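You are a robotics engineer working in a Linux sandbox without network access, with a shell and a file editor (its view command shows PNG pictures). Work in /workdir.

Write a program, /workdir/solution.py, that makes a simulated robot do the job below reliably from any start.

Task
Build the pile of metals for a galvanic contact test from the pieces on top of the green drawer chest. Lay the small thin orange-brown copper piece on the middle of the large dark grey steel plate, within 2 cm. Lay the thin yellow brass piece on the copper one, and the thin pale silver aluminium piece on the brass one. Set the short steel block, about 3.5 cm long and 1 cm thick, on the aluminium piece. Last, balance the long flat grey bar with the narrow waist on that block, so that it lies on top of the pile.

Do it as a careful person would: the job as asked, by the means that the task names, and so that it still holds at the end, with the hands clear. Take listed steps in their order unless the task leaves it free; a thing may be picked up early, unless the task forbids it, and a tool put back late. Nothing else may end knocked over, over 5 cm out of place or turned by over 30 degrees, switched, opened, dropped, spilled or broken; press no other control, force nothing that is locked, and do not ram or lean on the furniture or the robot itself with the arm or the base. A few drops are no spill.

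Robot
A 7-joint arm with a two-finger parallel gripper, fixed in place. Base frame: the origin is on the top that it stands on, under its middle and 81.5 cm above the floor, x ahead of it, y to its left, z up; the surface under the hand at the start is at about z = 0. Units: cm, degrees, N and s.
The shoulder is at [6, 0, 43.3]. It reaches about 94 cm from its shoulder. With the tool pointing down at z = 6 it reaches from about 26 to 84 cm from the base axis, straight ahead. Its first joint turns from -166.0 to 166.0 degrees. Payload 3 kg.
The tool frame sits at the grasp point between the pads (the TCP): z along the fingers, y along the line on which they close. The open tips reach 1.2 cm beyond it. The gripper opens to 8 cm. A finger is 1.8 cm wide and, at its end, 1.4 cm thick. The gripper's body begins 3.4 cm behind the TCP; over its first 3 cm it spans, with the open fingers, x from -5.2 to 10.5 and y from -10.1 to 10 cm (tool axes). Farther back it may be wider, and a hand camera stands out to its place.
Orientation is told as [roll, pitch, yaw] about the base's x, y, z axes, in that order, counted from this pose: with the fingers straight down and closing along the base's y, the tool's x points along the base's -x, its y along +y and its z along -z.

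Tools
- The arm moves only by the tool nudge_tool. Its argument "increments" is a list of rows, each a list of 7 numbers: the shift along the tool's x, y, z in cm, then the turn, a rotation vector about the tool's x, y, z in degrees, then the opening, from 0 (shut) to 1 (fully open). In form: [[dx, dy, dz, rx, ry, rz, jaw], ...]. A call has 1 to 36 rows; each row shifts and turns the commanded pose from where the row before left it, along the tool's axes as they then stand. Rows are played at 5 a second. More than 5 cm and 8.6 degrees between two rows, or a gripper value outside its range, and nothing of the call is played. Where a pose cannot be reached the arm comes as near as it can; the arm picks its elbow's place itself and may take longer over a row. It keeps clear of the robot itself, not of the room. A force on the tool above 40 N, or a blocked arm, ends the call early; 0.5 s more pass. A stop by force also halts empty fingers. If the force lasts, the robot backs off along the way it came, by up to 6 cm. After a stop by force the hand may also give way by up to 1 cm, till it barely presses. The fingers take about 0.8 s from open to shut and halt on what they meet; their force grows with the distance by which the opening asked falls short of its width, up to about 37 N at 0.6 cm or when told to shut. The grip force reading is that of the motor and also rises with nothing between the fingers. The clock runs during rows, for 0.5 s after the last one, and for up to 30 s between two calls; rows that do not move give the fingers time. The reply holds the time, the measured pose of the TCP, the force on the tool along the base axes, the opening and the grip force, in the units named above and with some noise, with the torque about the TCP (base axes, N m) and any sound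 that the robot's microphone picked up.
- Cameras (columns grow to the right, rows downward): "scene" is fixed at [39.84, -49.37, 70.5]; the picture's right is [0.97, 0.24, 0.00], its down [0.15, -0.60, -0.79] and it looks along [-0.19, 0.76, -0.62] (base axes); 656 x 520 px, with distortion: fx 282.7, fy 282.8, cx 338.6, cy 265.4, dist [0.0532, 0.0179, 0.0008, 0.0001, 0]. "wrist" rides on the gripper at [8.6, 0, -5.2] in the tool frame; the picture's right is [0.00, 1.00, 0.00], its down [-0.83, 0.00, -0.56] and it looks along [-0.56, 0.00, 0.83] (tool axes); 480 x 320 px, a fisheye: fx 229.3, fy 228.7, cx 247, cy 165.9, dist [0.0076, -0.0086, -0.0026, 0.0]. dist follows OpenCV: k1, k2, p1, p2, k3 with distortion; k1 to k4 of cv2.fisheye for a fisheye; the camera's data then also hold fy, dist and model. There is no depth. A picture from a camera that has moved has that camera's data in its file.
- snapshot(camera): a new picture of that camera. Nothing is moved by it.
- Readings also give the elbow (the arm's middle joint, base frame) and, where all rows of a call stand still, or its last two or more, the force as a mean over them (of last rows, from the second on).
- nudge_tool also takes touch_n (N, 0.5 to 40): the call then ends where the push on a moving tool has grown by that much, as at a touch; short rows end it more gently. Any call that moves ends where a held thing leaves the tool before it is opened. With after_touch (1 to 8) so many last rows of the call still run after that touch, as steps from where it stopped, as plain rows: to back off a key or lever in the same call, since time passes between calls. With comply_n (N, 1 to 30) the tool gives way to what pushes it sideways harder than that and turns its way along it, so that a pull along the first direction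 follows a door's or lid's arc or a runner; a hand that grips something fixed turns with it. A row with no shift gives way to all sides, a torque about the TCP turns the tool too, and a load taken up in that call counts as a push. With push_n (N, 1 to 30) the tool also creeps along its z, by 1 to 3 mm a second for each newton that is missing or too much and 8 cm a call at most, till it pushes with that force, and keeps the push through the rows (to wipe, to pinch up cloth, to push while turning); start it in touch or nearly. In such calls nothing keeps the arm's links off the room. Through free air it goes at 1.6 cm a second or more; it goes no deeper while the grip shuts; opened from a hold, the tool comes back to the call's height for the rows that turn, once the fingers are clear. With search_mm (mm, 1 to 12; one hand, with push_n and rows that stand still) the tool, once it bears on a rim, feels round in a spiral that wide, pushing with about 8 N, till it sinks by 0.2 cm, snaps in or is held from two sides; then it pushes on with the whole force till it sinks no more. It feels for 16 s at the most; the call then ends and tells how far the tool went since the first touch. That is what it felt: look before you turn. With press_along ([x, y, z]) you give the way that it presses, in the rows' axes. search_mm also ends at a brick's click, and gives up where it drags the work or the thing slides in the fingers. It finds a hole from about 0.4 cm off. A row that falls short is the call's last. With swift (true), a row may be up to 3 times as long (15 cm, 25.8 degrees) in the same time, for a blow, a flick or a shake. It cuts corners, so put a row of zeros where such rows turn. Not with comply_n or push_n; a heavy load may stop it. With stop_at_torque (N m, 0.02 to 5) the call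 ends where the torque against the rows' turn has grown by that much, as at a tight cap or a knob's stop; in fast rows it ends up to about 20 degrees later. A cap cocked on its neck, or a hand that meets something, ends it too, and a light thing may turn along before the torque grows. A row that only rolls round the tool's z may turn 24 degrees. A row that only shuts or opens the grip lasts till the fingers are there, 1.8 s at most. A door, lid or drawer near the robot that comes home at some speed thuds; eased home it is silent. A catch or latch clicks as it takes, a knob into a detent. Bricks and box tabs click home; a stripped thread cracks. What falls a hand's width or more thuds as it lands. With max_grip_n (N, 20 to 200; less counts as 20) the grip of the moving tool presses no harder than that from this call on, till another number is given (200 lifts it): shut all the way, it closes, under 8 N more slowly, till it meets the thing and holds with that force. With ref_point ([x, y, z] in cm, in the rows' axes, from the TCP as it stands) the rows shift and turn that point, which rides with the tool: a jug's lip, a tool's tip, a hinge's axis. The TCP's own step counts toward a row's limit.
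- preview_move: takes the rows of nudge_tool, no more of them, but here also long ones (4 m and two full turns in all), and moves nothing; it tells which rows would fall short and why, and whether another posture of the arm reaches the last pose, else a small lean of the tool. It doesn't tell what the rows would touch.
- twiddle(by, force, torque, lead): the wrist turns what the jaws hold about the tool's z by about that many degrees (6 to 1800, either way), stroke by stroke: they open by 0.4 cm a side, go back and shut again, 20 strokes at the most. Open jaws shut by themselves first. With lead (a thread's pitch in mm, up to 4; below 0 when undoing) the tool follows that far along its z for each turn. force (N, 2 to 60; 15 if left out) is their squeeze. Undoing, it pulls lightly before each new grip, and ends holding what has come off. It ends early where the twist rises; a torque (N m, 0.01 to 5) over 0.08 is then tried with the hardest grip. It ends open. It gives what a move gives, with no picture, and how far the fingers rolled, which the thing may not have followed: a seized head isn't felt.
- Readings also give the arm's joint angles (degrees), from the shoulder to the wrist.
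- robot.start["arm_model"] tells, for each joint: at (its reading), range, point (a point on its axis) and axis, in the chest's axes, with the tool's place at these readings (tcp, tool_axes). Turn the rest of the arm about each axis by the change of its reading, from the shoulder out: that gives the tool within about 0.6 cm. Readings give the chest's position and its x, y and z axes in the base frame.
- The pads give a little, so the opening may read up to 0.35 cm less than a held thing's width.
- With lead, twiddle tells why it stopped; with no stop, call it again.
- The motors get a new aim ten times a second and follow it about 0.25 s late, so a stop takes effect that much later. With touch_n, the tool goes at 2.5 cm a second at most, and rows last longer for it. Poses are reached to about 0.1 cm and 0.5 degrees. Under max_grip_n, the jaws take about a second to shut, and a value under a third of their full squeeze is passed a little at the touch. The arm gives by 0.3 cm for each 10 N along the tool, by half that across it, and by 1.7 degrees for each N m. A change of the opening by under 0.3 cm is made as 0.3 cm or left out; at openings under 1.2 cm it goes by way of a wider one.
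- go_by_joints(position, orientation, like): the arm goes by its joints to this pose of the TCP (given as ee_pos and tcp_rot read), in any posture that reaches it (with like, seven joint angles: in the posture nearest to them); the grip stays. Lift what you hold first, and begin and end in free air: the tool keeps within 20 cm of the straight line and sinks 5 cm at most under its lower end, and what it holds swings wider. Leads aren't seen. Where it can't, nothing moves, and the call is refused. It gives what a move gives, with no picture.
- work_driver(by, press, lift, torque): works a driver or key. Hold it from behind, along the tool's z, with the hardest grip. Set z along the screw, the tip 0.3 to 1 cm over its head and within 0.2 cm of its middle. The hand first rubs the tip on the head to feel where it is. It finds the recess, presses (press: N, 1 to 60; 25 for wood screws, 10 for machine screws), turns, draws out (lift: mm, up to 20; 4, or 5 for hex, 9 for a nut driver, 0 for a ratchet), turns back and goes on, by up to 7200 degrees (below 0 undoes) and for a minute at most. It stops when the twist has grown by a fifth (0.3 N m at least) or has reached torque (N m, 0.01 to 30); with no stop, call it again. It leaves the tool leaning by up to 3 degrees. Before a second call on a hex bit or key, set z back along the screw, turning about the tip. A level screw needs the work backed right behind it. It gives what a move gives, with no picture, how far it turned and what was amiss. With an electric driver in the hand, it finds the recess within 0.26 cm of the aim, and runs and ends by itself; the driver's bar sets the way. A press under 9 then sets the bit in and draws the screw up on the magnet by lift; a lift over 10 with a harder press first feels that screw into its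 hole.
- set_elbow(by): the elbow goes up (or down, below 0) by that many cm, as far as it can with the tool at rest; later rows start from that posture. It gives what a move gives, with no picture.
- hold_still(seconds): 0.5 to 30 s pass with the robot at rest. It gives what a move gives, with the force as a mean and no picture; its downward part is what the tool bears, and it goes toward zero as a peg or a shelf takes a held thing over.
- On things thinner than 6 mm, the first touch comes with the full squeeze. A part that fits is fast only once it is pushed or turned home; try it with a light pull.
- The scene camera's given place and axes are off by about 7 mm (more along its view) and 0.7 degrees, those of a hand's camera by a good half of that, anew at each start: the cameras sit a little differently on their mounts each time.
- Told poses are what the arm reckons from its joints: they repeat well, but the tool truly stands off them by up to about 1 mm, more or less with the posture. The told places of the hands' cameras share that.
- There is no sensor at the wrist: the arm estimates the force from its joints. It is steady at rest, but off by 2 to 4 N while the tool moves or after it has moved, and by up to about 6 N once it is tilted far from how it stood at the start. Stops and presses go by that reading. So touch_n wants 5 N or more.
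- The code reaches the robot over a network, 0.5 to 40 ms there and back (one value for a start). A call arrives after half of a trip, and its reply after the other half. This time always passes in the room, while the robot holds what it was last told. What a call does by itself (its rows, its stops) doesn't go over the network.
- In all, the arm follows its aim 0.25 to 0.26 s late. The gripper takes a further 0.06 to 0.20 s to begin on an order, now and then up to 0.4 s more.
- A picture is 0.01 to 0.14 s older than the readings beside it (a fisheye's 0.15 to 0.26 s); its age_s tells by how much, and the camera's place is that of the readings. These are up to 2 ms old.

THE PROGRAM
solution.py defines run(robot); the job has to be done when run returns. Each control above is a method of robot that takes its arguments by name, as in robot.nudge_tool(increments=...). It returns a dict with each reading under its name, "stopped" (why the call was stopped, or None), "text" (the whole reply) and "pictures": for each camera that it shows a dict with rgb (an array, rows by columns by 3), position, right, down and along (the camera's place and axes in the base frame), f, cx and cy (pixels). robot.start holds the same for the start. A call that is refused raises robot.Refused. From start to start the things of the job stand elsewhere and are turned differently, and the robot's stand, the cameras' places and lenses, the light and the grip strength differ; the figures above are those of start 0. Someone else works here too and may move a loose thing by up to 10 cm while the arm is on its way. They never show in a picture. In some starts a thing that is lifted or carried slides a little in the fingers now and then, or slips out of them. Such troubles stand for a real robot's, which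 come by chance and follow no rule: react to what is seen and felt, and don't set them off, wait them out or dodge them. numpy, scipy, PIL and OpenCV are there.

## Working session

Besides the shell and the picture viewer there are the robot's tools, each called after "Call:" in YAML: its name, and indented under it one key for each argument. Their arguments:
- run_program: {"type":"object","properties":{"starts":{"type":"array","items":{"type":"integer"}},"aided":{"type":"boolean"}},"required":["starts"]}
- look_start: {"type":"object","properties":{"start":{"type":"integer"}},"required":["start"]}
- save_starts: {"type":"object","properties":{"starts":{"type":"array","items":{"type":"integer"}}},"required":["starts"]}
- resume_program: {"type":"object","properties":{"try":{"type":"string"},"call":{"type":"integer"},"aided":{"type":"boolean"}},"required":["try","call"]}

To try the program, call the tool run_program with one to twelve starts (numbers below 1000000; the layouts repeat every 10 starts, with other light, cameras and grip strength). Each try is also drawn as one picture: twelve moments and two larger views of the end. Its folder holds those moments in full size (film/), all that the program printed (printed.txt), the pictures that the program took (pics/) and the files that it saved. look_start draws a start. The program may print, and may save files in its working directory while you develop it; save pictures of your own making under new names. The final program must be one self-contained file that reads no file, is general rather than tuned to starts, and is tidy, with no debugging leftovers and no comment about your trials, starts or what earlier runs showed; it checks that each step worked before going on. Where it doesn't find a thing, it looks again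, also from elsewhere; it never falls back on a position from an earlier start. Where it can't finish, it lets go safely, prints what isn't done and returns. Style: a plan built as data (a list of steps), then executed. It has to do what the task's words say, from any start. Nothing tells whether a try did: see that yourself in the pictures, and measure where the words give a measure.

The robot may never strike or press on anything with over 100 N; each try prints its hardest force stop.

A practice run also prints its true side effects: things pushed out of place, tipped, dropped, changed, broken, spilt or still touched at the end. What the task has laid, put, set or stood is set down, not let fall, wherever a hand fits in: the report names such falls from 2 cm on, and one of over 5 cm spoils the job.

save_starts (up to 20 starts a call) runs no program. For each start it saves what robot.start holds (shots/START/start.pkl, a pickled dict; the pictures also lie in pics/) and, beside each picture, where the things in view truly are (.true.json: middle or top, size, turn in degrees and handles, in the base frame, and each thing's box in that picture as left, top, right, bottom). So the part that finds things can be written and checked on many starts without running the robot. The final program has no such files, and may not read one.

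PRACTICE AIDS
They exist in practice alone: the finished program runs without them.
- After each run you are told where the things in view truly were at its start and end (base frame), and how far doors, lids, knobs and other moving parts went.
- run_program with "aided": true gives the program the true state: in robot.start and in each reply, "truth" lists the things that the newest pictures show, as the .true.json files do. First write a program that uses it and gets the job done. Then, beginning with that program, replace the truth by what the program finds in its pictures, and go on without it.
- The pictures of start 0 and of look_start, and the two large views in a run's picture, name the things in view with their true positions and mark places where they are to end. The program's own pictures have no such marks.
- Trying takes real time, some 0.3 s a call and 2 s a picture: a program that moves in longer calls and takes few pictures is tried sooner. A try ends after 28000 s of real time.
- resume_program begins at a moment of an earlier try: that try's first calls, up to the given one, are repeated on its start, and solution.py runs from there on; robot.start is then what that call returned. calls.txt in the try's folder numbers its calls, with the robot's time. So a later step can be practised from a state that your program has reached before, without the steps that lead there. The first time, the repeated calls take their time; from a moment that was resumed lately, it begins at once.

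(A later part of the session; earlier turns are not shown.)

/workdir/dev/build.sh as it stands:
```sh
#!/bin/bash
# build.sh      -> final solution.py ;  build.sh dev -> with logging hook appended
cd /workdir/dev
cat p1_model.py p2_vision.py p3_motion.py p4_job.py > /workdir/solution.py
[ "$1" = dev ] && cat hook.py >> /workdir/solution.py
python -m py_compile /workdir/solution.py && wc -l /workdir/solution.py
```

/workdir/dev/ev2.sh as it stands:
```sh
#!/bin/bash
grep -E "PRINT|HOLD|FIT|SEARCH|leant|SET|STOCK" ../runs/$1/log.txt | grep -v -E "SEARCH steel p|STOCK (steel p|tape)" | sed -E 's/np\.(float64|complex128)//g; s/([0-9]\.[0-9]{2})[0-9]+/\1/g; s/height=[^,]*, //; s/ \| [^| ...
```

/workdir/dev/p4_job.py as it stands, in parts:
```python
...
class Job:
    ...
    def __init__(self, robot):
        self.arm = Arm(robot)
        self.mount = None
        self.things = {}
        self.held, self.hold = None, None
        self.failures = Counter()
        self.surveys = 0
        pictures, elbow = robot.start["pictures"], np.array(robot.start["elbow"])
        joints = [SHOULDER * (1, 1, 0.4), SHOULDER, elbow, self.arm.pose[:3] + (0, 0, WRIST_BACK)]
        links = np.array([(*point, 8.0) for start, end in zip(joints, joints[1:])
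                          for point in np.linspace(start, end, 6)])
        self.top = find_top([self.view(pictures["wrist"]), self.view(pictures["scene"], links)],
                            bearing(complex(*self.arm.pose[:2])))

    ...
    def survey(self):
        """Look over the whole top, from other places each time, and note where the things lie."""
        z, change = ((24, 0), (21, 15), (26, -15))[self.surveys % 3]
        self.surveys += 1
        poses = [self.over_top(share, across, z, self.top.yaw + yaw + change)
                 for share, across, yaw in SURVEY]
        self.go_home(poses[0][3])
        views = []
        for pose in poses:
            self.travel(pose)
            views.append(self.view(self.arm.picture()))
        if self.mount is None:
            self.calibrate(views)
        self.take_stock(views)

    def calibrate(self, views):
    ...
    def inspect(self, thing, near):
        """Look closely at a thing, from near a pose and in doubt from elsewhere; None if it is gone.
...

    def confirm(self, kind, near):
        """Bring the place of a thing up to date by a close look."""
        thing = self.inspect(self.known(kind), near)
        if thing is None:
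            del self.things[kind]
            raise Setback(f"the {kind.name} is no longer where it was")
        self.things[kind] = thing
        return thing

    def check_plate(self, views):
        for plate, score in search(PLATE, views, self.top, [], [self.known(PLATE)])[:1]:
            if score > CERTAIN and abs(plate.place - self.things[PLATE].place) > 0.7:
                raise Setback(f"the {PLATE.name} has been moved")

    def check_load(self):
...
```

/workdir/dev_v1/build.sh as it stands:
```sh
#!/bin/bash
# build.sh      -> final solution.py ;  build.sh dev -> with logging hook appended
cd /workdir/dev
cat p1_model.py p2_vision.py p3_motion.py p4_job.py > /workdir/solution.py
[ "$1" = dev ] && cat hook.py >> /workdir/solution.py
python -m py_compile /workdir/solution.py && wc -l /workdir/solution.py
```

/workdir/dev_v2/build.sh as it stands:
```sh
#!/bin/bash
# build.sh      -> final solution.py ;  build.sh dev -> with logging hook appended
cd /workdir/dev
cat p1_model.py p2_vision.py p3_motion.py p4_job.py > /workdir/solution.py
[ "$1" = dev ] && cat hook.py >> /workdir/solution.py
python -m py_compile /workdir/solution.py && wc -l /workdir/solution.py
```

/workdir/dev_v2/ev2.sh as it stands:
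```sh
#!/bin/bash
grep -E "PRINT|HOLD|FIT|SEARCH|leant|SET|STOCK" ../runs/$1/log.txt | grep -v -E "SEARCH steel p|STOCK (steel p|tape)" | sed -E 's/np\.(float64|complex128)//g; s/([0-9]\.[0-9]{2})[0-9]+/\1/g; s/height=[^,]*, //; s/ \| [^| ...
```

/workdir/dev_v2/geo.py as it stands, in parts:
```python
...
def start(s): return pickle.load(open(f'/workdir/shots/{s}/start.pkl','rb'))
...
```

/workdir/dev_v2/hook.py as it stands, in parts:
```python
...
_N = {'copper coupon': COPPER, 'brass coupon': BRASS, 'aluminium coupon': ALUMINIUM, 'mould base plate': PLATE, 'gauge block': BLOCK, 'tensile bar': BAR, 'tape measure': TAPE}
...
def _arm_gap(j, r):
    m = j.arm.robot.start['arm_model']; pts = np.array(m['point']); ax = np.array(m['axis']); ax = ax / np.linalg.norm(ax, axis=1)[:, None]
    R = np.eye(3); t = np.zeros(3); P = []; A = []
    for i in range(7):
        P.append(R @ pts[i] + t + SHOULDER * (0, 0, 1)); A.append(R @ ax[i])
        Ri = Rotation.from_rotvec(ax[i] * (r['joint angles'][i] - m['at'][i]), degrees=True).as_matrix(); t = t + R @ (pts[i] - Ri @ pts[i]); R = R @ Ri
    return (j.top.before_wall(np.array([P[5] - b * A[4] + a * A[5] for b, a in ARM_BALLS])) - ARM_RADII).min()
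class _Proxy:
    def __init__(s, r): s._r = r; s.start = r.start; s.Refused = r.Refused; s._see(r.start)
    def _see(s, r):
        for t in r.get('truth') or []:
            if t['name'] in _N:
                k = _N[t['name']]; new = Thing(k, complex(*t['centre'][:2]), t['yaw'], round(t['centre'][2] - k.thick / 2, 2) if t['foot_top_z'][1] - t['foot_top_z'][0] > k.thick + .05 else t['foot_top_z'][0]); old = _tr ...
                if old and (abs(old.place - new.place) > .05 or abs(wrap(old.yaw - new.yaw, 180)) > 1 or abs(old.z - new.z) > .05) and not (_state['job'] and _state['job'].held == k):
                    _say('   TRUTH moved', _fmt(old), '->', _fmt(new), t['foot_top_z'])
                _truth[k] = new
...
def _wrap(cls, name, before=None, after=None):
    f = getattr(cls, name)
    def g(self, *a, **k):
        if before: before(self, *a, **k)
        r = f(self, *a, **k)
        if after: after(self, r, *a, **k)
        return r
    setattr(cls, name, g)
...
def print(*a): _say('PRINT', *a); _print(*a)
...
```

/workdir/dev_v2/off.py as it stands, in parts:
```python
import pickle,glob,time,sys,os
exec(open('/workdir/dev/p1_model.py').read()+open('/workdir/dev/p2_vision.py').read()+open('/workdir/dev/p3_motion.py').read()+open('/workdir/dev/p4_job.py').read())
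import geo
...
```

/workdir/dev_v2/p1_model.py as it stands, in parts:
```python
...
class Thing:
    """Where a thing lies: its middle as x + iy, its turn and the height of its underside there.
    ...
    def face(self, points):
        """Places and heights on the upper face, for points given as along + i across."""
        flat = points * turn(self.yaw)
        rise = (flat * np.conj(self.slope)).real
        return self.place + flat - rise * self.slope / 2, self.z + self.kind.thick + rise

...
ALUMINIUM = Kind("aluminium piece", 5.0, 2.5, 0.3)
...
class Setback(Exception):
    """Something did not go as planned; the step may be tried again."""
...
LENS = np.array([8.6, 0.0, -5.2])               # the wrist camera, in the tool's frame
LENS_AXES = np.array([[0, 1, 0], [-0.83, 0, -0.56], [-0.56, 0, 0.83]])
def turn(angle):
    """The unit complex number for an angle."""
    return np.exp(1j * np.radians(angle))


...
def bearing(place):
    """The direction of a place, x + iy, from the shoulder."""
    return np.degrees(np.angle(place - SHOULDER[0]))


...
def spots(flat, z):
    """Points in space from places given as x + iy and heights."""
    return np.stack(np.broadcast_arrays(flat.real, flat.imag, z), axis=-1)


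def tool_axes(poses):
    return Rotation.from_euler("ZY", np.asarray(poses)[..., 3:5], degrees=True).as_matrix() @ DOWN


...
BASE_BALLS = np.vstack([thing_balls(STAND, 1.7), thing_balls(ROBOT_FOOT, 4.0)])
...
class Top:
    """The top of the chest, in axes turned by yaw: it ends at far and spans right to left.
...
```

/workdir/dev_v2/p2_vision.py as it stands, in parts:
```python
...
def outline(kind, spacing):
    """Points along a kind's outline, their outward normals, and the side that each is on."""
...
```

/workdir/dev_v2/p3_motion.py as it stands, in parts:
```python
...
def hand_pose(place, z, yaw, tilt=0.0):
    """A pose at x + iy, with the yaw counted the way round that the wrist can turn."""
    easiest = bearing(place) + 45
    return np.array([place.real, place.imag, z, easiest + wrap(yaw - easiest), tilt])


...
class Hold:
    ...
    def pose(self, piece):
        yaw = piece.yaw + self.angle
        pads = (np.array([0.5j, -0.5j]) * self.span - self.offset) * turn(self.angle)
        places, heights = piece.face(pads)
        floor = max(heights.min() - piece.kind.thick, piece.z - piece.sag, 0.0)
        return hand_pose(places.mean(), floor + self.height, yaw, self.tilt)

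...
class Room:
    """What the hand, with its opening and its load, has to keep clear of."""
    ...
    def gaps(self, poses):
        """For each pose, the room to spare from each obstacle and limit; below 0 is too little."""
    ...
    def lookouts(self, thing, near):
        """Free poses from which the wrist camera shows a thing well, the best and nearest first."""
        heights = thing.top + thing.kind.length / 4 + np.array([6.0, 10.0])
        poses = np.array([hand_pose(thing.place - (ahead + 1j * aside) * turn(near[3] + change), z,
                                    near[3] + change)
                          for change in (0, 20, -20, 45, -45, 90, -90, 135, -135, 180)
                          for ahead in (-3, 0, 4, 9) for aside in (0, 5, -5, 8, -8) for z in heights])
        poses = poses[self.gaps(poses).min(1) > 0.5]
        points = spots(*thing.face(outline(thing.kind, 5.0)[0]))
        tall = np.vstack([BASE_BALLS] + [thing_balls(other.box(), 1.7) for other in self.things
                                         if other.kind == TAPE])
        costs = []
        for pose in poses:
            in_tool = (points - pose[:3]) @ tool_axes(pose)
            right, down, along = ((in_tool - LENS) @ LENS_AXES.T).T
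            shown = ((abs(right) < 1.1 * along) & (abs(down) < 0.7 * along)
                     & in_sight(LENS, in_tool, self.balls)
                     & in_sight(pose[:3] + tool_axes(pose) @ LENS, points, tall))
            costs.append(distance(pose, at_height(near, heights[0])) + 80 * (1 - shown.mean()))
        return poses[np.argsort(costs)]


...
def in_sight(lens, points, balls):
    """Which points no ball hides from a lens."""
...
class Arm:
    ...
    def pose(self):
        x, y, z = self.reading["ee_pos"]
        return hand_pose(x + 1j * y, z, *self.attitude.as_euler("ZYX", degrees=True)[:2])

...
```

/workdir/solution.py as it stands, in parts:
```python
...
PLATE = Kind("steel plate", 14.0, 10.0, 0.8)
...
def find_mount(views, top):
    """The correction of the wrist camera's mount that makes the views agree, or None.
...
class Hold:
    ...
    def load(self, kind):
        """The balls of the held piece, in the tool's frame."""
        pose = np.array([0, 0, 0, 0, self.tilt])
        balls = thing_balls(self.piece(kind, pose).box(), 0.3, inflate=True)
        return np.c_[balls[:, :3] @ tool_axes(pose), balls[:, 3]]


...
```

```bash
cd /workdir/dev; python - <<'EOF'
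s=open('p3_motion.py').read()
old=s[s.index("        heights = thing.top + thing.kind.length / 4"):s.index("        poses = poses[self.gaps(poses).min(1) > 0.5]")]
new='''        heights = thing.top + thing.kind.length / 4 + np.array([6.0, 10.0, 18.0])
        yaws = near[3] + np.array([0, 20, -20, 45, -45, 90, -90, 135, -135, 180])
        offsets = np.add.outer((-3, 0, 4, 9, 15), (0, 5j, -5j, 8j, -8j, 14j, -14j)).ravel()
        poses = np.array([hand_pose(thing.place - offset * turn(yaw), z, yaw)
                          for yaw, offset, z in itertools.product(yaws, offsets, heights)])
'''
s=s.replace(old,new)
open('p3_motion.py','w').write(s)
EOF
cat > u2.py <<'EOF'
from off import *
def shown(room,thing,pose):
    points = spots(*thing.face(outline(thing.kind, 5.0)[0]))
    in_tool = (points - pose[:3]) @ tool_axes(pose)
    right, down, along = ((in_tool - LENS) @ LENS_AXES.T).T
    return ((abs(right) < 1.1 * along) & (abs(down) < 0.7 * along) & in_sight(LENS, in_tool, room.balls) & in_sight(pose[:3] + tool_axes(pose) @ LENS, points, BASE_BALLS)).mean()
for r in (0,45,-45):
    top=Top(r,85,-18.3,26,30.2); print('yaw',r); t0=time.time(); n=0
    for y in (25,20,12,4,-4,-12,-17):
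        row=[]
        for x in (10,14,17,20,24,50,80):
            t=Thing(ALUMINIUM,complex(x,y)*turn(r),5+r)
            if abs(t.place)<15: row.append('      -       '); continue
            room=Room(top,[t],8.); L=room.lookouts(t,hand_pose(t.place,1.5,bearing(t.place),0)); n+=1
            row.append('%4d %.2f d%2.0f  '%(len(L),shown(room,t,L[0]),np.linalg.norm(L[0][:3]+tool_axes(L[0])@LENS-spots(np.array(t.place),0.))) if len(L) else '   none       ')
        print('%4d'%y,*row)
    print((time.time()-t0)/n)
EOF
python u2.py
```

```text
yaw 0
  25    none          10 1.00 d23     16 1.00 d23     35 1.00 d22     64 1.00 d22    265 1.00 d19    160 1.00 d17  
  20    3 0.00 d30      7 1.00 d23     30 1.00 d22     51 1.00 d18    104 1.00 d18    460 1.00 d16    310 1.00 d16  
  12    none          13 1.00 d23     27 1.00 d23     58 1.00 d16    113 1.00 d15    688 1.00 d15    516 1.00 d15  
   4       -              -          26 1.00 d21     59 1.00 d23    126 1.00 d16    838 1.00 d15    651 1.00 d15  
  -4       -              -          29 1.00 d21     66 1.00 d23    144 1.00 d16    901 1.00 d15    704 1.00 d15  
 -12   40 1.00 d21     70 1.00 d21     97 1.00 d21    142 1.00 d16    224 1.00 d15    916 1.00 d15    671 1.00 d15  
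 -17  124 1.00 d16    148 1.00 d16    180 1.00 d16    233 1.00 d15    338 1.00 d14    924 1.00 d15    637 1.00 d15  
0.12561071183946398
yaw 45
  25    5 1.00 d25     30 1.00 d22     48 1.00 d22     66 1.00 d21    102 1.00 d21    270 1.00 d19    146 1.00 d22  
  20   16 1.00 d23     37 1.00 d20     64 1.00 d18    100 1.00 d19    179 1.00 d16    477 1.00 d16    267 1.00 d18  
  12    8 1.00 d27     26 1.00 d37     49 1.00 d23     88 1.00 d16    180 1.00 d18    711 1.00 d15    461 1.00 d15  
   4       -              -          43 1.00 d28     81 1.00 d23    155 1.00 d19    860 1.00 d15    586 1.00 d15  
  -4       -              -          38 1.00 d23     81 1.00 d23    159 1.00 d16    917 1.00 d15    644 1.00 d15  
 -12   14 1.00 d27     37 1.00 d21     72 1.00 d21    126 1.00 d16    215 1.00 d15    922 1.00 d15    628 1.00 d15  
 -17   58 1.00 d21     91 1.00 d21    135 1.00 d16    192 1.00 d15    296 1.00 d14    927 1.00 d15    605 1.00 d15  
0.12143227789137098
yaw -45
  25    1 0.00 d32      8 1.00 d25     15 1.00 d23     29 1.00 d23     61 1.00 d22    254 1.00 d22    146 1.00 d22  
  20    2 0.00 d30      9 1.00 d23     30 1.00 d23     45 1.00 d19     86 1.00 d18    451 1.00 d16    279 1.00 d16  
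  12    2 0.00 d30     11 1.00 d25     26 1.00 d23     58 1.00 d16    113 1.00 d15    687 1.00 d15    472 1.00 d15  
   4       -              -          36 1.00 d23     75 1.00 d23    151 1.00 d16    854 1.00 d15    597 1.00 d15  
  -4       -              -          77 1.00 d21    130 1.00 d16    221 1.00 d15    923 1.00 d15    624 1.00 d15  
 -12   96 1.00 d16    140 1.00 d16    192 1.00 d15    263 1.00 d14    368 1.00 d15    934 1.00 d15    586 1.00 d15  
 -17  198 1.00 d15    271 1.00 d14    331 1.00 d15    402 1.00 d15    502 1.00 d15    934 1.00 d15    524 1.00 d19  
0.12881075541178386
```

```bash
cd /workdir/dev; python - <<'EOF'
s=open('p4_job.py').read()
old=s[s.index("    def confirm(self, kind, near):"):s.index("    def check_plate")]
new='''    def confirm(self, kind, near):
        """Bring the place of a thing up to date by a close look.

        A survey that finds it again just where the last close look missed it is believed.
        """
        known, missed = self.known(kind), self.missed.pop(kind, np.inf)
        thing = self.inspect(known, near)
        if thing is None and abs(known.place - missed) > 0.5:
            self.missed[kind] = self.things.pop(kind).place
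            raise Setback(f"the {kind.name} is no longer where it was")
        self.things[kind] = thing or known
        return self.things[kind]

'''
s=s.replace(old,new).replace("        self.things = {}\n","        self.things, self.missed = {}, {}\n")
open('p4_job.py','w').write(s)
EOF
./build.sh dev; ./ev2.sh 020_start204 | grep -E "PRINT|HOLD|SET"; grep -n "does not get clear" -B9 ../runs/020_start204/log.txt | grep -v miss| sed -E 's/np\.(float64|complex128)//g; s/([0-9]\.[0-9]{2})[0-9]+/\1/g' | cut -c1-150
```

```text
1527 /workdir/solution.py
HOLD copper piece angle=0, tilt=0, offset=(1.2+0j), opening=(4.5), awkward=False) [0. 0. 3. 0. 0.]
HOLD copper piece angle=0, tilt=0, offset=(1.2+0j), opening=(4.5), awkward=False) [0. 0. 3. 0. 0.]
PRINT Looking again: the fingers did not close on the copper piece.
HOLD copper piece angle=0, tilt=0, offset=(1.2+0j), opening=(4.5), awkward=False) [0. 0. 3. 0. 0.]
HOLD copper piece angle=0, tilt=0, offset=(1.2+0j), opening=(4.5), awkward=False) [0. 0. 3. 0. 0.]
PRINT Looking again: the forearm does not get clear of the wall.
SET copper (34.60 9.64 y135.2 z0.00)
HOLD copper piece angle=0, tilt=-8, offset=(-0.32+0j), opening=(4.5), awkward=False) [0. 0. 3. 0. 0.]
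HOLD copper piece angle=0, tilt=-8, offset=(-0.32+0j), opening=(4.5), awkward=False) [0. 0. 3. 0. 0.]
PRINT Looking again: stopped in row 5: the held thing left the tool; the commanded pose is now the measured one.
HOLD copper piece angle=0, tilt=-8, offset=(-0.32+0j), opening=(4.5), awkward=False) [0. 0. 3. 0. 0.]
HOLD copper piece angle=0, tilt=-8, offset=(-0.32+0j), opening=(4.5), awkward=False) [0. 0. 3. 0. 0.]
SET copper (43.58 20.85 y103.0 z0.80)
PRINT The copper piece lies on the steel plate.
HOLD brass piece angle=180, tilt=0, offset=(0j), opening=(4.5), awkward=False) [0. 0. 3. 0. 0.]
HOLD brass piece angle=180, tilt=0, offset=(0j), opening=(4.5), awkward=False) [0. 0. 3. 0. 0.]
PRINT Looking again: stopped in row 5: the held thing left the tool; the commanded pose is now the measured one.
HOLD brass piece angle=180, tilt=0, offset=(0j), opening=(4.5), awkward=False) [0. 0. 3. 0. 0.]
HOLD brass piece angle=180, tilt=0, offset=(0j), opening=(4.5), awkward=False) [0. 0. 3. 0. 0.]
PRINT Looking again: the forearm does not get clear of the wall.
SET brass p(34.60 9.64 y-213.0 z0.00)
HOLD brass piece angle=0, tilt=0, offset=(0j), opening=(4.5), awkward=False) [0. 0. 3. 0. 0.]
HOLD brass piece angle=0, tilt=0, offset=(0j), opening=(4.5), awkward=False) [0. 0. 3. 0. 0.]
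SET brass p(43.60 20.94 y102.7 z1.10)
PRINT The brass piece lies on the copper piece.
HOLD aluminium piece angle=0, tilt=-8, offset=(-0.32+0j), opening=(4.5), awkward=False) [0. 0. 3. 0. 0.]
HOLD aluminium piece angle=0, tilt=-8, offset=(-0.32+0j), opening=(4.5), awkward=False) [0. 0. 3. 0. 0.]
SET alumini(43.60 20.94 y102.7 z1.40)
PRINT The aluminium piece lies on the brass piece.
HOLD steel block angle=90, tilt=-16, offset=(-0.13+0j), opening=(5.5), awkward=False) [0. 0. 3. 0. 0.]
HOLD steel block angle=90, tilt=-16, offset=(-0.13+0j), opening=(5.5), awkward=False) [0. 0. 3. 0. 0.]
SET steel b(43.60 20.94 y11.9 z1.70)
PRINT The steel block lies on the aluminium piece.
HOLD flat bar angle=0, tilt=0, offset=(1.2+0j), opening=(3.25), awkward=False) [0. 0. 3. 0. 0.]
HOLD flat bar angle=0, tilt=0, offset=(1.2+0j), opening=(3.25), awkward=False) [0. 0. 3. 0. 0.]
SET flat ba(43.60 20.94 y56.9 z2.70)
PRINT The flat bar lies on the steel block.
140-114 nudge 10 touch [30.1, -10.08, 1.25] [-0.1, 0.0, 91.5] F [-0.1, -0.8, 0.7] w 4.51 0.0 [-18, 46, -5, 163, -8, -28, -107] wall 25.5  t 145.5 stop
141-115 nudge 1  [30.0, -10.05, 1.33] [-0.1, 0.0, 91.5] F [0.7, -0.7, 0.6] w 4.51 0.0 [-18, 45, -5, 163, -8, -29, -107] wall 25.5  t 146.3  
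142-116 nudge 2  [30.06, -10.12, 1.32] [0.2, -0.2, 91.5] F [0.0, -0.6, 0.8] w 2.38 29.5 [-19, 45, -5, 163, -8, -28, -107] wall 25.6  t 147.6  
143-117 nudge 2  [30.04, -10.04, 1.69] [0.1, 0.5, 91.5] F [0.3, 0.4, -1.1] w 2.38 29.0 [-17, 45, -6, 164, -7, -28, -106] wall 25.3  t 148.5  
145-118 nudge 4  [30.07, -10.06, 4.27] [0.2, -0.2, 91.5] F [0.8, 0.0, -0.7] w 2.38 29.3 [-18, 38, -6, 167, -9, -24, -106] wall 25.5  t 149.9  
146-119 nudge 13  [38.78, 13.44, 4.67] [-0.2, -0.1, 105.2] F [0.2, -0.1, 0.5] w 2.38 28.8 [21, 35, 3, 155, 9, -10, -90] wall 6.6  t 154.0  
147-120 go_by 0  [38.77, 13.43, 4.64] [-0.2, -0.2, 105.2] F [0.6, -0.1, 0.4] w 2.38 28.2 [21, 35, 3, 155, 9, -10, -90] wall 6.6  t 155.2  
148-121 go_by 0  [38.74, 13.41, 4.6] [-0.2, -0.2, 105.2] F [2.0, -0.5, -1.1] w 2.38 29.2 [21, 35, 3, 155, 9, -10, -90] wall 6.6  t 156.7  
149:PRINT Looking again: the forearm does not get clear of the wall.
--
410-331 nudge 4  [29.64, -12.21, 1.68] [-0.4, 0.0, -29.4] F [-0.3, 0.7, 0.4] w 4.51 0.1 [-27, 44, 0, 163, 1, -27, 2] wall 26.3  t 417.9  
411-332 nudge 10 touch [29.65, -12.23, 1.22] [0.1, 0.0, -29.4] F [-1.0, 0.3, 0.6] w 4.51 0.1 [-28, 45, 0, 162, 0, -28, 2] wall 26.4  t 420.0 stopped i
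412-333 nudge 1  [29.64, -12.27, 1.35] [0.1, 0.0, -29.4] F [-0.9, 0.6, -0.3] w 4.51 0.0 [-28, 45, 0, 163, 0, -27, 2] wall 26.4  t 420.7  
413-334 nudge 2  [29.64, -12.27, 1.34] [0.1, -0.1, -29.4] F [-0.9, 0.5, -0.2] w 2.38 28.9 [-28, 45, 0, 163, 0, -27, 2] wall 26.5  t 422.1  
414-335 nudge 2  [29.6, -12.09, 1.69] [0.1, -0.1, -30.0] F [0.0, 0.9, -0.2] w 2.38 28.8 [-28, 44, 0, 163, 0, -27, 2] wall 26.3  t 423.0  
415-336 nudge 4  [29.57, -12.18, 4.18] [0.1, -0.1, -29.9] F [2.2, 0.9, -0.3] w 2.38 28.9 [-28, 38, 0, 166, 0, -24, 2] wall 26.4  t 424.3  
416-337 nudge 14  [38.27, 12.46, 4.43] [-0.1, -0.1, -33.0] F [0.7, 0.5, 0.7] w 2.38 29.4 [18, 36, 10, 154, 32, -11, 27] wall 4.0  t 428.2  
417-338 go_by 0  [38.22, 12.44, 4.39] [0.0, -0.1, -33.0] F [0.3, 0.9, 0.7] w 2.38 28.8 [18, 36, 10, 154, 32, -11, 27] wall 4.0  t 429.3  
418-339 go_by 0  [38.19, 12.49, 4.41] [0.0, -0.1, -33.0] F [0.4, 0.5, 0.9] w 2.38 29.2 [18, 36, 10, 154, 32, -11, 27] wall 4.1  t 430.8  
419:PRINT Looking again: the forearm does not get clear of the wall.
```

Call:
resume_program:
  try: "020_start203"
  call: 146

```text
start 203: the program crashed; ended at 198 s after 0 calls; force stops 0; side effects: none; picture: runs/023_start203/film.png
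truly, at the start (base frame, cm): copper coupon middle [45.7, -10.3, 0.2], turned -90.0 degrees; mould base plate middle [29.6, 9.7, 0.4], turned -17.0 degrees; brass coupon middle [30.1, -9.2, 0.2], turned -75.0 degrees; aluminium coupon middle [27.6, -1.6, 0.2], turned 3.0 degrees; gauge block middle [49.8, 24.8, 0.5], turned 45.0 degrees; tensile bar middle [60.9, 18.6, 0.2], turned 37.0 degrees; tape measure middle [67.0, 27.1, 3.3], turned 39.0 degrees
truly, at the end (base frame, cm): copper coupon middle [29.5, 9.9, 1.0], turned 163.0 degrees; mould base plate middle [29.6, 9.7, 0.4], turned -17.0 degrees; brass coupon middle [29.5, 9.8, 1.3], turned 163.0 degrees; aluminium coupon middle [18.3, 1.7, 0.2], turned 5.0 degrees; gauge block middle [49.8, 24.8, 0.5], turned 45.0 degrees; tensile bar middle [60.9, 18.6, 0.2], turned 37.0 degrees; tape measure middle [67.0, 27.1, 3.3], turned 39.0 degrees; specimen archive drawer A2 middle [60.6, 0.2, -11.1], slid to 0.0 (shut 0.0, open 33.5)
truly, parts that move: specimen archive drawer A2 slides from 0 (shut) to 335 (open) mm: 0 at the start, 0 to 0 on the way, 0 at the end; specimen archive drawer A1 slides from 0 (shut) to 335 (open) mm: 0 at the start, 0 to 0 on the way, 0 at the end; specimen archive drawer A3 slides from 0 (shut) to 335 (open) mm: 0 at the start, 0 to 0 on the way, 0 at the end; specimen archive drawer A4 slides from 0 (shut) to 335 (open) mm: 0 at the start, 0 to 0 on the way, 0 at the end; specimen archive drawer A6 slides from 0 (shut) to 335 (open) mm: 0 at the start, 0 to 0 on the way, 0 at the end; specimen archive drawer A5 slides from 0 (shut) to 335 (open) mm: 0 at the start, 0 to 0 on the way, 0 at the end
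Traceback (most recent call last):
  File "solution.py", line 1527, in run
    t = _tm.process_time(); _run(_Proxy(robot)); _say('cpu', _tm.process_time() - t)
                            ~~~~^^^^^^^^^^^^^^^
  File "solution.py", line 1434, in run
    job = Job(robot)
  File "solution.py", line 1503, in g
    r = f(self, *a, **k)
  File "solution.py", line 1025, in __init__
    self.top = find_top([self.view(pictures["wrist"]), self.view(pictures["scene"], links)],
                                   ~~~~~~~~^^^^^^^^^
KeyError: 'wrist'
```

```bash
cd /workdir/dev; python - <<'EOF'
s=open('hook.py').read()
s=s.replace("    def __init__(s, r): s._r = r; s.start = r.start; s.Refused = r.Refused; s._see(r.start)\n",
"""    def __init__(s, r):
        s._r = r; s.start = r.start; s.Refused = r.Refused; s._see(r.start)
        if len(r.start.get('pictures') or {}) < 2:
            r.start['pictures'] = {c: r.snapshot(camera=c)['pictures'][c] for c in ('scene', 'wrist')}
""")
s=s.replace("    m = j.arm.robot.start['arm_model'];","    if 'arm_model' not in j.arm.robot.start: return 99\n    m = j.arm.robot.start['arm_model'];")
open('hook.py','w').write(s)
EOF
./build.sh dev; cat sw.py | head -30
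```

```text
1531 /workdir/solution.py
import re,glob,sys,numpy as np
pat=re.compile(r'^(\d+) (\w+) \d+ (?:touch)? (\[.*?\]) (\[.*?\]) F \[.*?\] w ([\d.]+) [\d.-]+ (\[.*?\]) wall ([\d.-]+)')
for f in sorted(sum([glob.glob(f'/workdir/runs/{r}_start*/log.txt') for r in sys.argv[1:]],[])):
    prev=None; last=None
    for l in open(f):
        m=pat.match(l)
        if not m: continue
        cur=(eval(m[3]),eval(m[4]),np.array(eval(m[6])))
        if m[2]=='go_by' and prev and np.linalg.norm(np.subtract(cur[0],prev[0]))<.15 and abs(cur[1][2]-prev[1][2])<1:
            s='%s -> d %s'%(prev[2].tolist(),(cur[2]-prev[2]).tolist())
            if s!=last: print(f.split('/')[3],m[1],np.round(cur[0]).tolist(),m[5],s,m[7])
            last=s
        prev=cur
```

Call:
resume_program:
  try: "020_start203"
  call: 146

```text
start 203: the program ran to its end; ended at 1429 s after 1041 calls; force stops 0; side effects: none; picture: runs/024_start203/film.png
truly, at the start (base frame, cm): copper coupon middle [45.7, -10.3, 0.2], turned -90.0 degrees; mould base plate middle [29.6, 9.7, 0.4], turned -17.0 degrees; brass coupon middle [30.1, -9.2, 0.2], turned -75.0 degrees; aluminium coupon middle [27.6, -1.6, 0.2], turned 3.0 degrees; gauge block middle [49.8, 24.8, 0.5], turned 45.0 degrees; tensile bar middle [60.9, 18.6, 0.2], turned 37.0 degrees; tape measure middle [67.0, 27.1, 3.3], turned 39.0 degrees
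truly, at the end (base frame, cm): copper coupon middle [29.5, 9.9, 1.0], turned 163.0 degrees; mould base plate middle [29.6, 9.7, 0.4], turned -17.0 degrees; brass coupon middle [29.5, 9.8, 1.3], turned 163.0 degrees; aluminium coupon middle [18.3, 1.7, 0.2], turned 5.0 degrees; gauge block middle [49.8, 24.8, 0.5], turned 45.0 degrees; tensile bar middle [60.9, 18.6, 0.2], turned 37.0 degrees; tape measure middle [67.0, 27.1, 3.3], turned 39.0 degrees; specimen archive drawer A2 middle [60.6, 0.2, -11.1], slid to 0.0 (shut 0.0, open 33.5)
truly, parts that move: specimen archive drawer A2 slides from 0 (shut) to 335 (open) mm: 0 at the start, 0 to 0 on the way, 0 at the end; specimen archive drawer A1 slides from 0 (shut) to 335 (open) mm: 0 at the start, 0 to 0 on the way, 0 at the end; specimen archive drawer A3 slides from 0 (shut) to 335 (open) mm: 0 at the start, 0 to 0 on the way, 0 at the end; specimen archive drawer A4 slides from 0 (shut) to 335 (open) mm: 0 at the start, 0 to 0 on the way, 0 at the end
Looking again: the steel plate is not to be seen.
Looking again: the steel plate is not to be seen.
Looking again: the steel plate is not to be seen.
Looking again: the steel plate is not to be seen.
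Looking again: the forearm does not get clear of the wall.
Looking again: the steel plate is not to be seen.
Looking again: the steel plate is not to be seen.
Looking again: the steel plate is not to be seen.
Looking again: the steel plate is not to be seen.
Looking again: the steel plate is not to be seen.
Looking again: the forearm does not get clear of the wall.
Looking again: the steel plate is not to be seen.
Looking again: the steel plate is not to be seen.
Looking again: the steel plate is not to be seen.
Looking again: the steel plate is not to be seen.
Looking again: the steel plate is not to be seen.
Not done: the copper piece is not on the steel plate.
Not done: the brass piece is not on the copper piece.
Not done: the aluminium piece is not on the brass piece.
Not done: the steel block is not on the aluminium piece.
Not done: the flat bar is not on the steel block.
```

```bash
cd /workdir/dev; grep -E "TOP|CALIB" ../runs/024_start203/log.txt ../runs/020_start203/log.txt | sed -E 's/np\.(float64|complex128)//g; s/([0-9]\.[0-9]{2})[0-9]+/\1/g' | cut -c1-200; grep -E "SEARCH|FIT|PRINT" ../runs/024_start203/log.txt | head -14 | cut -c1-170; grep -E "SEARCH steel p" ../runs/020_start203/log.txt | head -8 | cut -c1-170
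```

```text
../runs/024_start203/log.txt:TOP Top(yaw=(0.11), far=(82.25), right=(-14.75), left=(25.75), wall=inf)
../runs/024_start203/log.txt:CALIB [-0.01 -0.94  0.37 -0.51 -0.1   0.33] Top(yaw=(-0.38), far=(83.75), right=(-12.25), left=(29.25), wall=(35.9))
../runs/020_start203/log.txt:TOP Top(yaw=(0.01), far=(81.75), right=(-14.75), left=(25.25), wall=inf)
../runs/020_start203/log.txt:CALIB [-0.16 -0.1  -0.3   0.05  0.2   0.3 ] Top(yaw=(-0.23), far=(84.25), right=(-13.18), left=(30.31), wall=(35.61))
   SEARCH steel p(30.50 9.97 y159.9 z0.00) 0.22 | steel p(30.23 9.25 y162.4 z0.00) 0.19 | steel p(77.91 25.57 y0.2 z0.00) 0.18 1.1s
   FIT steel p(30.23 10.52 y162.8 z0.00) score 0.34 grey moved 0.62 
   FIT steel p(30.08 9.53 y162.8 z0.00) score 0.25 grey moved 0.61 
   FIT steel p(29.30 9.48 y163.0 z0.00) score 0.24 grey moved 1.30 
   FIT steel p(30.22 10.45 y163.0 z0.00) score 0.36 grey moved 1.20 
   FIT steel p(29.76 9.50 y163.3 z0.00) score 0.26 grey moved 0.54 
   FIT steel p(29.03 10.19 y162.8 z0.00) score 0.35 grey moved 1.53 
   FIT steel p(76.74 26.49 y-0.4 z0.00) score 0.16 grey moved 1.48 
   FIT steel p(79.07 25.14 y-0.0 z0.00) score 0.31 grey moved 1.23 
   FIT steel p(77.63 25.73 y0.2 z0.00) score 0.28 grey moved 0.32 
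PRINT Looking again: the steel plate is not to be seen.
   SEARCH steel p(30.44 10.10 y162.4 z0.00) 0.21 | steel p(30.18 9.32 y162.0 z0.00) 0.19 | steel p(11.38 -0.29 y94.0 z0.00) 0.13 1.3s
   FIT steel p(30.17 10.53 y162.4 z0.00) score 0.39 grey moved 0.51 
   FIT steel p(29.83 8.99 y163.0 z0.00) score 0.25 grey moved 1.27 
   SEARCH steel p(29.74 9.72 y162.7 z0.00) 0.46 | steel p(30.61 9.44 y162.7 z0.00) 0.28 | steel p(29.24 8.15 y162.7 z0.00) 0.24 1.4s
   SEARCH steel p(29.41 9.72 y162.9 z0.00) 0.72 0.0s
   SEARCH steel p(29.67 9.71 y162.9 z0.00) 0.67 0.0s
   SEARCH steel p(29.42 9.74 y162.9 z0.00) 0.72 0.0s
   SEARCH steel p(29.70 9.65 y162.9 z0.00) 0.58 | steel p(29.70 9.65 y162.9 z0.00) 0.57 | steel p(28.36 12.19 y73.1 z0.00) 0.33 0.5s
   SEARCH steel p(29.71 9.70 y162.9 z0.00) 0.46 | steel p(29.73 9.71 y162.7 z0.00) 0.46 | steel p(30.51 9.46 y162.5 z0.00) 0.27 1.4s
   SEARCH steel p(29.56 9.73 y162.9 z0.00) 0.60 0.0s
   SEARCH steel p(29.74 9.74 y162.7 z0.00) 0.45 | steel p(29.74 9.74 y162.7 z0.00) 0.45 | steel p(30.61 9.46 y162.7 z0.00) 0.27 1.3s
```

```bash
cd /workdir/dev; python - <<'EOF'
s=open('p4_job.py').read()
s=s.replace("        if self.mount is None:\n            self.calibrate(views)","        if PLATE not in self.things:\n            self.calibrate(views)")
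open('p4_job.py','w').write(s)
EOF
cat > res.sh <<'EOF'
#!/bin/bash
# res.sh RUN : dev build that takes the mount of an earlier run (for resume_program)
cd /workdir/dev; ./build.sh dev
m=$(grep -m1 CALIB ../runs/$1/log.txt | sed -E 's/CALIB \[([^]]*)\].*/\1/' | xargs | tr ' ' ',')
echo "def find_mount(views, top): return np.array([$m])" >> /workdir/solution.py
echo "ROUNDS = ${2:-8}" >> /workdir/solution.py
EOF
chmod +x res.sh; ./res.sh 020_start203; tail -2 ../solution.py
```

```text
1531 /workdir/solution.py
def find_mount(views, top): return np.array([-0.16,-0.1,-0.3,0.05,0.2,0.3])
ROUNDS = 8
```

Call:
resume_program:
  try: "020_start203"
  call: 146

```text
start 203: the program ran to its end; ended at 618 s after 319 calls; force stops 0; side effects: none; picture: runs/025_start203/film.png
truly, at the start (base frame, cm): copper coupon middle [45.7, -10.3, 0.2], turned -90.0 degrees; mould base plate middle [29.6, 9.7, 0.4], turned -17.0 degrees; brass coupon middle [30.1, -9.2, 0.2], turned -75.0 degrees; aluminium coupon middle [27.6, -1.6, 0.2], turned 3.0 degrees; gauge block middle [49.8, 24.8, 0.5], turned 45.0 degrees; tensile bar middle [60.9, 18.6, 0.2], turned 37.0 degrees; tape measure middle [67.0, 27.1, 3.3], turned 39.0 degrees
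truly, at the end (base frame, cm): copper coupon middle [34.5, 20.6, 0.2], turned 163.0 degrees; mould base plate middle [29.6, 9.7, 0.4], turned -17.0 degrees; brass coupon middle [34.5, 20.5, 0.5], turned 163.0 degrees; aluminium coupon middle [18.3, 1.7, 0.2], turned 5.0 degrees; gauge block middle [49.8, 24.8, 0.5], turned 45.0 degrees; tensile bar middle [60.9, 18.6, 0.2], turned 37.0 degrees; tape measure middle [67.0, 27.1, 3.3], turned 39.0 degrees; specimen archive drawer A2 middle [60.6, 0.2, -11.1], slid to 0.0 (shut 0.0, open 33.5)
truly, parts that move: specimen archive drawer A2 slides from 0 (shut) to 335 (open) mm: 0 at the start, 0 to 0 on the way, 0 at the end; specimen archive drawer A1 slides from 0 (shut) to 335 (open) mm: 0 at the start, 0 to 0 on the way, 0 at the end; specimen archive drawer A3 slides from 0 (shut) to 335 (open) mm: 0 at the start, 0 to 0 on the way, 0 at the end; specimen archive drawer A4 slides from 0 (shut) to 335 (open) mm: 0 at the start, 0 to 0 on the way, 0 at the end; specimen archive drawer A5 slides from 0 (shut) to 335 (open) mm: 0 at the start, 0 to 0 on the way, 0 at the end
Looking again: the brass piece lay in the way.
Looking again: the copper piece is not to be seen.
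Looking again: the copper piece is not to be seen.
Looking again: the copper piece is not to be seen.
Looking again: the copper piece is not to be seen.
Looking again: the copper piece is not to be seen.
Looking again: the copper piece is not to be seen.
Looking again: the copper piece is not to be seen.
Not done: the copper piece is not on the steel plate.
Not done: the brass piece is not on the copper piece.
Not done: the aluminium piece is not on the brass piece.
Not done: the steel block is not on the aluminium piece.
Not done: the flat bar is not on the steel block.
```

```bash
cd /workdir/dev; cat > res.py <<'EOF'
"""res.py RUN CALL [ROUNDS]: dev build that starts with what the job knew at that call"""
import sys,glob,pickle,subprocess,numpy as np
run,call=sys.argv[1],int(sys.argv[2])
f=[f for f in sorted(glob.glob(f'/workdir/runs/{run}/snap*.pkl'),key=lambda f:int(f.split('snap')[1][:-4])) if int(f.split('snap')[1][:-4])<=call][-1]
d=pickle.load(open(f,'rb')); subprocess.run(['/workdir/dev/build.sh','dev'])
open('/workdir/solution.py','a').write(f'''
ROUNDS = {sys.argv[3] if len(sys.argv)>3 else 8}
def _preset(j, r, *a):
    j.mount = np.array({d['mount'].tolist()!r}); j.top = Top(**{d['top']!r})
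    kinds = {{k.name: k for k in _N.values()}}
    j.things = {{kinds[n]: Thing(kinds[n], *v) for n, v in {d['things']!r}.items()}}
_wrap(Job, '__init__', after=_preset)
''')
print(f,list(d['things']))
EOF
rm res.sh; python res.py 020_start203 146
```

```text
1531 /workdir/solution.py
/workdir/runs/020_start203/snap143.pkl ['tape measure', 'steel plate', 'flat bar', 'steel block', 'copper piece', 'brass piece', 'aluminium piece']
```

Call:
resume_program:
  try: "020_start203"
  call: 146

```text
start 203: the program ran to its end; ended at 644 s after 327 calls; force stops 0; side effects: none; picture: runs/026_start203/film.png
truly, at the start (base frame, cm): copper coupon middle [45.7, -10.3, 0.2], turned -90.0 degrees; mould base plate middle [29.6, 9.7, 0.4], turned -17.0 degrees; brass coupon middle [30.1, -9.2, 0.2], turned -75.0 degrees; aluminium coupon middle [27.6, -1.6, 0.2], turned 3.0 degrees; gauge block middle [49.8, 24.8, 0.5], turned 45.0 degrees; tensile bar middle [60.9, 18.6, 0.2], turned 37.0 degrees; tape measure middle [67.0, 27.1, 3.3], turned 39.0 degrees
truly, at the end (base frame, cm): mould base plate middle [29.6, 9.7, 0.4], turned -17.0 degrees; aluminium coupon middle [29.6, 9.9, 1.5], turned -17.0 degrees; gauge block middle [29.5, 9.7, 2.2], turned 163.0 degrees; tensile bar middle [30.0, 9.8, 2.9], turned 162.0 degrees; tape measure middle [67.0, 27.1, 3.3], turned 39.0 degrees; specimen archive drawer A2 middle [60.6, 0.2, -11.1], slid to 0.0 (shut 0.0, open 33.5)
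truly, parts that move: specimen archive drawer A2 slides from 0 (shut) to 335 (open) mm: 0 at the start, 0 to 0 on the way, 0 at the end; specimen archive drawer A4 slides from 0 (shut) to 335 (open) mm: 0 at the start, 0 to 0 on the way, 0 at the end; specimen archive drawer A1 slides from 0 (shut) to 335 (open) mm: 0 at the start, 0 to 0 on the way, 0 at the end; specimen archive drawer A3 slides from 0 (shut) to 335 (open) mm: 0 at the start, 0 to 0 on the way, 0 at the end; specimen archive drawer A5 slides from 0 (shut) to 335 (open) mm: 0 at the start, 0 to 0 on the way, 0 at the end; specimen archive drawer A6 slides from 0 (shut) to 335 (open) mm: 0 at the start, 0 to 0 on the way, 0 at the end
Looking again: the arm did not get to where it was sent.
Looking again: the arm did not get to where it was sent.
Looking again: the aluminium piece needs a better grip.
The aluminium piece lies on the brass piece.
The steel block lies on the aluminium piece.
The flat bar lies on the steel block.
```

```bash
cd /workdir/dev; grep -n -B7 "did not get" ../runs/026_start203/log.txt | sed -E 's/np\.(float64|complex128)//g; s/([0-9]\.[0-9]{2})[0-9]+/\1/g' | cut -c1-190;  grep -n -B12 -A8 "better grip" ../runs/026_start203/log.txt | sed -E 's/np\.(float64|complex128)//g; s/([0-9]\.[0-9]{2})[0-9]+/\1/g' | cut -c1-170; grep -B6 "did not get" ../runs/020_start206/log.txt | head -1 | cut -c1-100
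```

```text
58-44 nudge 2  [31.93, 6.81, 7.49] [-0.1, 0.0, -85.4] F [3.6, 0.5, -0.1] w 4.49 0.1 [-8, 34, 32, 165, 50, -22, 56] wall 12.6  t 260.8  
59-45 nudge 6  [30.16, 3.46, 10.12] [-0.1, 23.3, -53.9] F [2.0, -0.9, -0.2] w 4.49 0.0 [-45, 22, 40, 169, 18, 10, 30] wall 23.7  t 262.8  
60-46 nudge 3  [29.36, 1.78, 11.44] [0.3, 35.5, -38.4] F [-0.7, -2.5, 3.1] w 4.49 0.0 [-48, 20, 36, 162, 8, 33, 20] wall 27.3  t 263.9  
61-47 nudge 2  [26.18, 1.79, 11.93] [-0.2, 37.2, -24.5] F [1.2, -1.1, 2.5] w 4.49 0.2 [-44, 18, 34, 165, 0, 36, 17] wall 25.8  t 264.8  
62-48 nudge 2  [23.12, 1.77, 12.4] [-0.4, 38.3, -10.2] F [-0.7, -0.4, 1.4] w 4.49 0.0 [-40, 15, 34, 168, -8, 38, 14] wall 24.0  t 265.8  
63-49 nudge 2  [19.88, 1.65, 13.04] [0.2, 40.1, 4.3] F [1.0, -0.1, 0.1] w 4.49 0.1 [-36, 12, 35, 172, -14, 40, 11] wall 22.5  t 266.8  
64-50 nudge 5  [19.92, 1.74, 9.64] [0.2, 40.0, 4.3] F [-0.2, -0.2, 0.6] w 4.49 0.0 [-30, 23, 25, 168, -26, 34, 19] wall 24.0  t 267.9  
65:PRINT Looking again: the arm did not get to where it was sent.
--
124-   miss [ 0.01  0.06  0.03  0.05 -0.47]
125-97 nudge 3  [30.24, 3.4, 10.07] [0.0, 23.7, -54.4] F [0.5, -2.6, 1.2] w 4.49 0.2 [-48, 23, 40, 169, 14, 10, 33] wall 24.2  t 338.6  
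126-98 nudge 3  [29.47, 1.88, 11.28] [0.1, 35.0, -38.7] F [-0.5, -1.3, 0.7] w 4.49 0.0 [-50, 22, 37, 163, 5, 32, 23] wall 27.4  t 339.7  
127-99 nudge 2  [26.32, 1.77, 11.91] [0.2, 36.7, -24.1] F [-0.3, -2.4, 3.8] w 4.49 0.0 [-47, 18, 36, 165, -2, 36, 18] wall 26.0  t 340.6  
128-100 nudge 2  [23.12, 1.86, 12.44] [0.0, 38.5, -9.4] F [1.2, -0.3, 1.4] w 4.49 0.0 [-42, 16, 36, 168, -10, 39, 15] wall 24.2  t 341.5  
129-101 nudge 2  [19.96, 1.76, 12.96] [-0.6, 39.8, 4.8] F [-0.8, 0.9, 1.2] w 4.49 0.0 [-38, 13, 37, 172, -17, 40, 13] wall 22.5  t 342.4  
130-102 nudge 5  [19.96, 1.81, 9.5] [0.4, 40.0, 4.9] F [0.4, -1.4, 2.5] w 4.49 0.1 [-32, 24, 26, 168, -29, 35, 21] wall 24.2  t 343.6  
131:PRINT Looking again: the arm did not get to where it was sent.
192-150 nudge 6  [30.61, 3.73, 9.79] [0.1, 25.0, -59.7] F [0.3, -0.4, 0.7] w 4.49 0.1 [-50, 26, 42, 168, 18, 8, 33] wall 24.3  t 413.5  
193-151 nudge 3  [30.01, 2.33, 10.84] [-0.1, 37.8, -47.6] F [-1.1, -0.9, 2.0] w 4.49 0.0 [-53, 25, 38, 161, 10, 31, 24] wall 28.6  t 414.6  
194-152 nudge 3  [26.26, 2.1, 11.54] [0.3, 40.9, -30.0] F [-0.8, -2.1, 3.9] w 4.49 0.1 [-49, 22, 36, 163, 1, 38, 19] wall 27.2  t 415.8  
195-153 nudge 3  [22.65, 1.86, 12.34] [-0.2, 44.8, -13.3] F [-1.6, 0.0, 0.4] w 4.49 0.0 [-44, 20, 35, 164, -9, 45, 16] wall 25.3  t 417.0  
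196-154 nudge 3  [18.93, 1.66, 12.98] [-0.3, 47.8, 4.4] F [0.9, 0.5, 0.3] w 4.49 0.1 [-39, 18, 37, 168, -19, 48, 15] wall 22.8  t 418.1  
197-155 nudge 5  [18.91, 1.69, 4.45] [-0.1, 48.3, 4.8] F [-2.8, -0.7, 2.0] w 4.49 0.1 [-28, 40, 19, 158, -36, 39, 27] wall 25.1  t 419.6  
198-156 nudge 4  [18.97, 1.65, 1.93] [0.5, 48.1, 5.1] F [-1.9, -0.8, 2.6] w 4.49 0.2 [-26, 46, 16, 155, -39, 36, 28] wall 25.5  t 420.9  
199-157 nudge 10 touch [18.98, 1.68, 1.49] [-0.2, 47.9, 4.6] F [0.3, -0.5, 4.1] w 4.49 0.0 [-25, 46, 15, 154, -39, 36, 29] wall 25.5  t 423.0 stopped in row 8: the force 
200-158 nudge 1  [18.98, 1.66, 1.59] [-0.3, 47.9, 4.5] F [-0.6, -1.0, 1.8] w 4.49 0.1 [-25, 46, 15, 154, -39, 36, 29] wall 25.5  t 423.8  
201-159 nudge 2  [18.97, 1.66, 1.58] [-0.3, 47.9, 4.5] F [-0.5, -1.0, 1.8] w 2.35 42.3 [-25, 46, 15, 154, -39, 36, 29] wall 25.5  t 425.1  
202-160 nudge 2  [18.97, 1.67, 1.96] [-0.3, 47.9, 4.5] F [-0.7, -1.0, 1.6] w 2.35 42.4 [-25, 45, 16, 155, -39, 36, 28] wall 25.5  t 426.0  
203-161 nudge 4  [18.9, 1.59, 4.5] [0.7, 48.0, 4.8] F [-1.2, -1.9, 1.1] w 2.35 41.6 [-29, 40, 19, 158, -36, 38, 26] wall 25.3  t 427.3  
204:PRINT Looking again: the aluminium piece needs a better grip.
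205-162 nudge 7  [31.26, -3.43, 5.19] [-0.1, 48.0, 4.9] F [-1.2, -0.1, 0.9] w 2.35 41.8 [-31, 40, 21, 140, -29, 55, 15] wall 27.9  t 429.3  
206-SET alumini(30.61 -3.56 y4.8 z0.00) Hold(angle=0, tilt=48, offset=(-0.59+0j), height=(1.58), span=(2.5), opening=(4.5), awkward=True) [31.2  -3.51  1.58  4.8  48.  ]
207-163 nudge 6  [31.2, -3.49, 2.09] [-0.1, 48.0, 4.9] F [-0.4, -0.5, 2.4] w 2.35 42.0 [-29, 46, 18, 137, -31, 52, 16] wall 28.2  t 431.0  
208-164 nudge 11 touch [31.19, -3.46, 1.56] [-0.1, 48.0, 4.9] F [-0.9, -1.0, 3.0] w 2.35 42.3 [-29, 46, 18, 137, -32, 52, 16] wall 28.3  t 433.2 stopped in row 8: the for
209-165 nudge 1  [31.14, -3.52, 1.62] [-0.1, 48.0, 4.4] F [-1.3, -1.5, 2.0] w 2.35 42.2 [-29, 46, 18, 137, -32, 52, 16] wall 28.4  t 433.9  
210-166 nudge 2  [31.14, -3.52, 1.62] [-0.1, 48.0, 4.4] F [-1.3, -1.5, 2.3] w 4.47 0.0 [-29, 46, 18, 137, -31, 52, 16] wall 28.4  t 435.2  
211-167 nudge 6  [31.11, -3.52, 4.65] [-0.1, 48.0, 4.4] F [0.2, 0.0, 1.7] w 4.47 0.0 [-31, 41, 20, 140, -29, 54, 15] wall 28.1  t 436.9  
212-168 nudge 3  [31.07, -3.56, 13.03] [0.3, 48.1, 4.8] F [1.0, -2.5, 0.1] w 4.47 0.0 [-35, 25, 27, 147, -20, 62, 8] wall 27.0  t 438.0  
125 nudge 4  [21.3, -2.07, 1.93] [-0.4, 30.2, -36.7] F [0.8, 0.0, 1.2] w 4.48 0.1 [-17, 40, 10, 162,
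```

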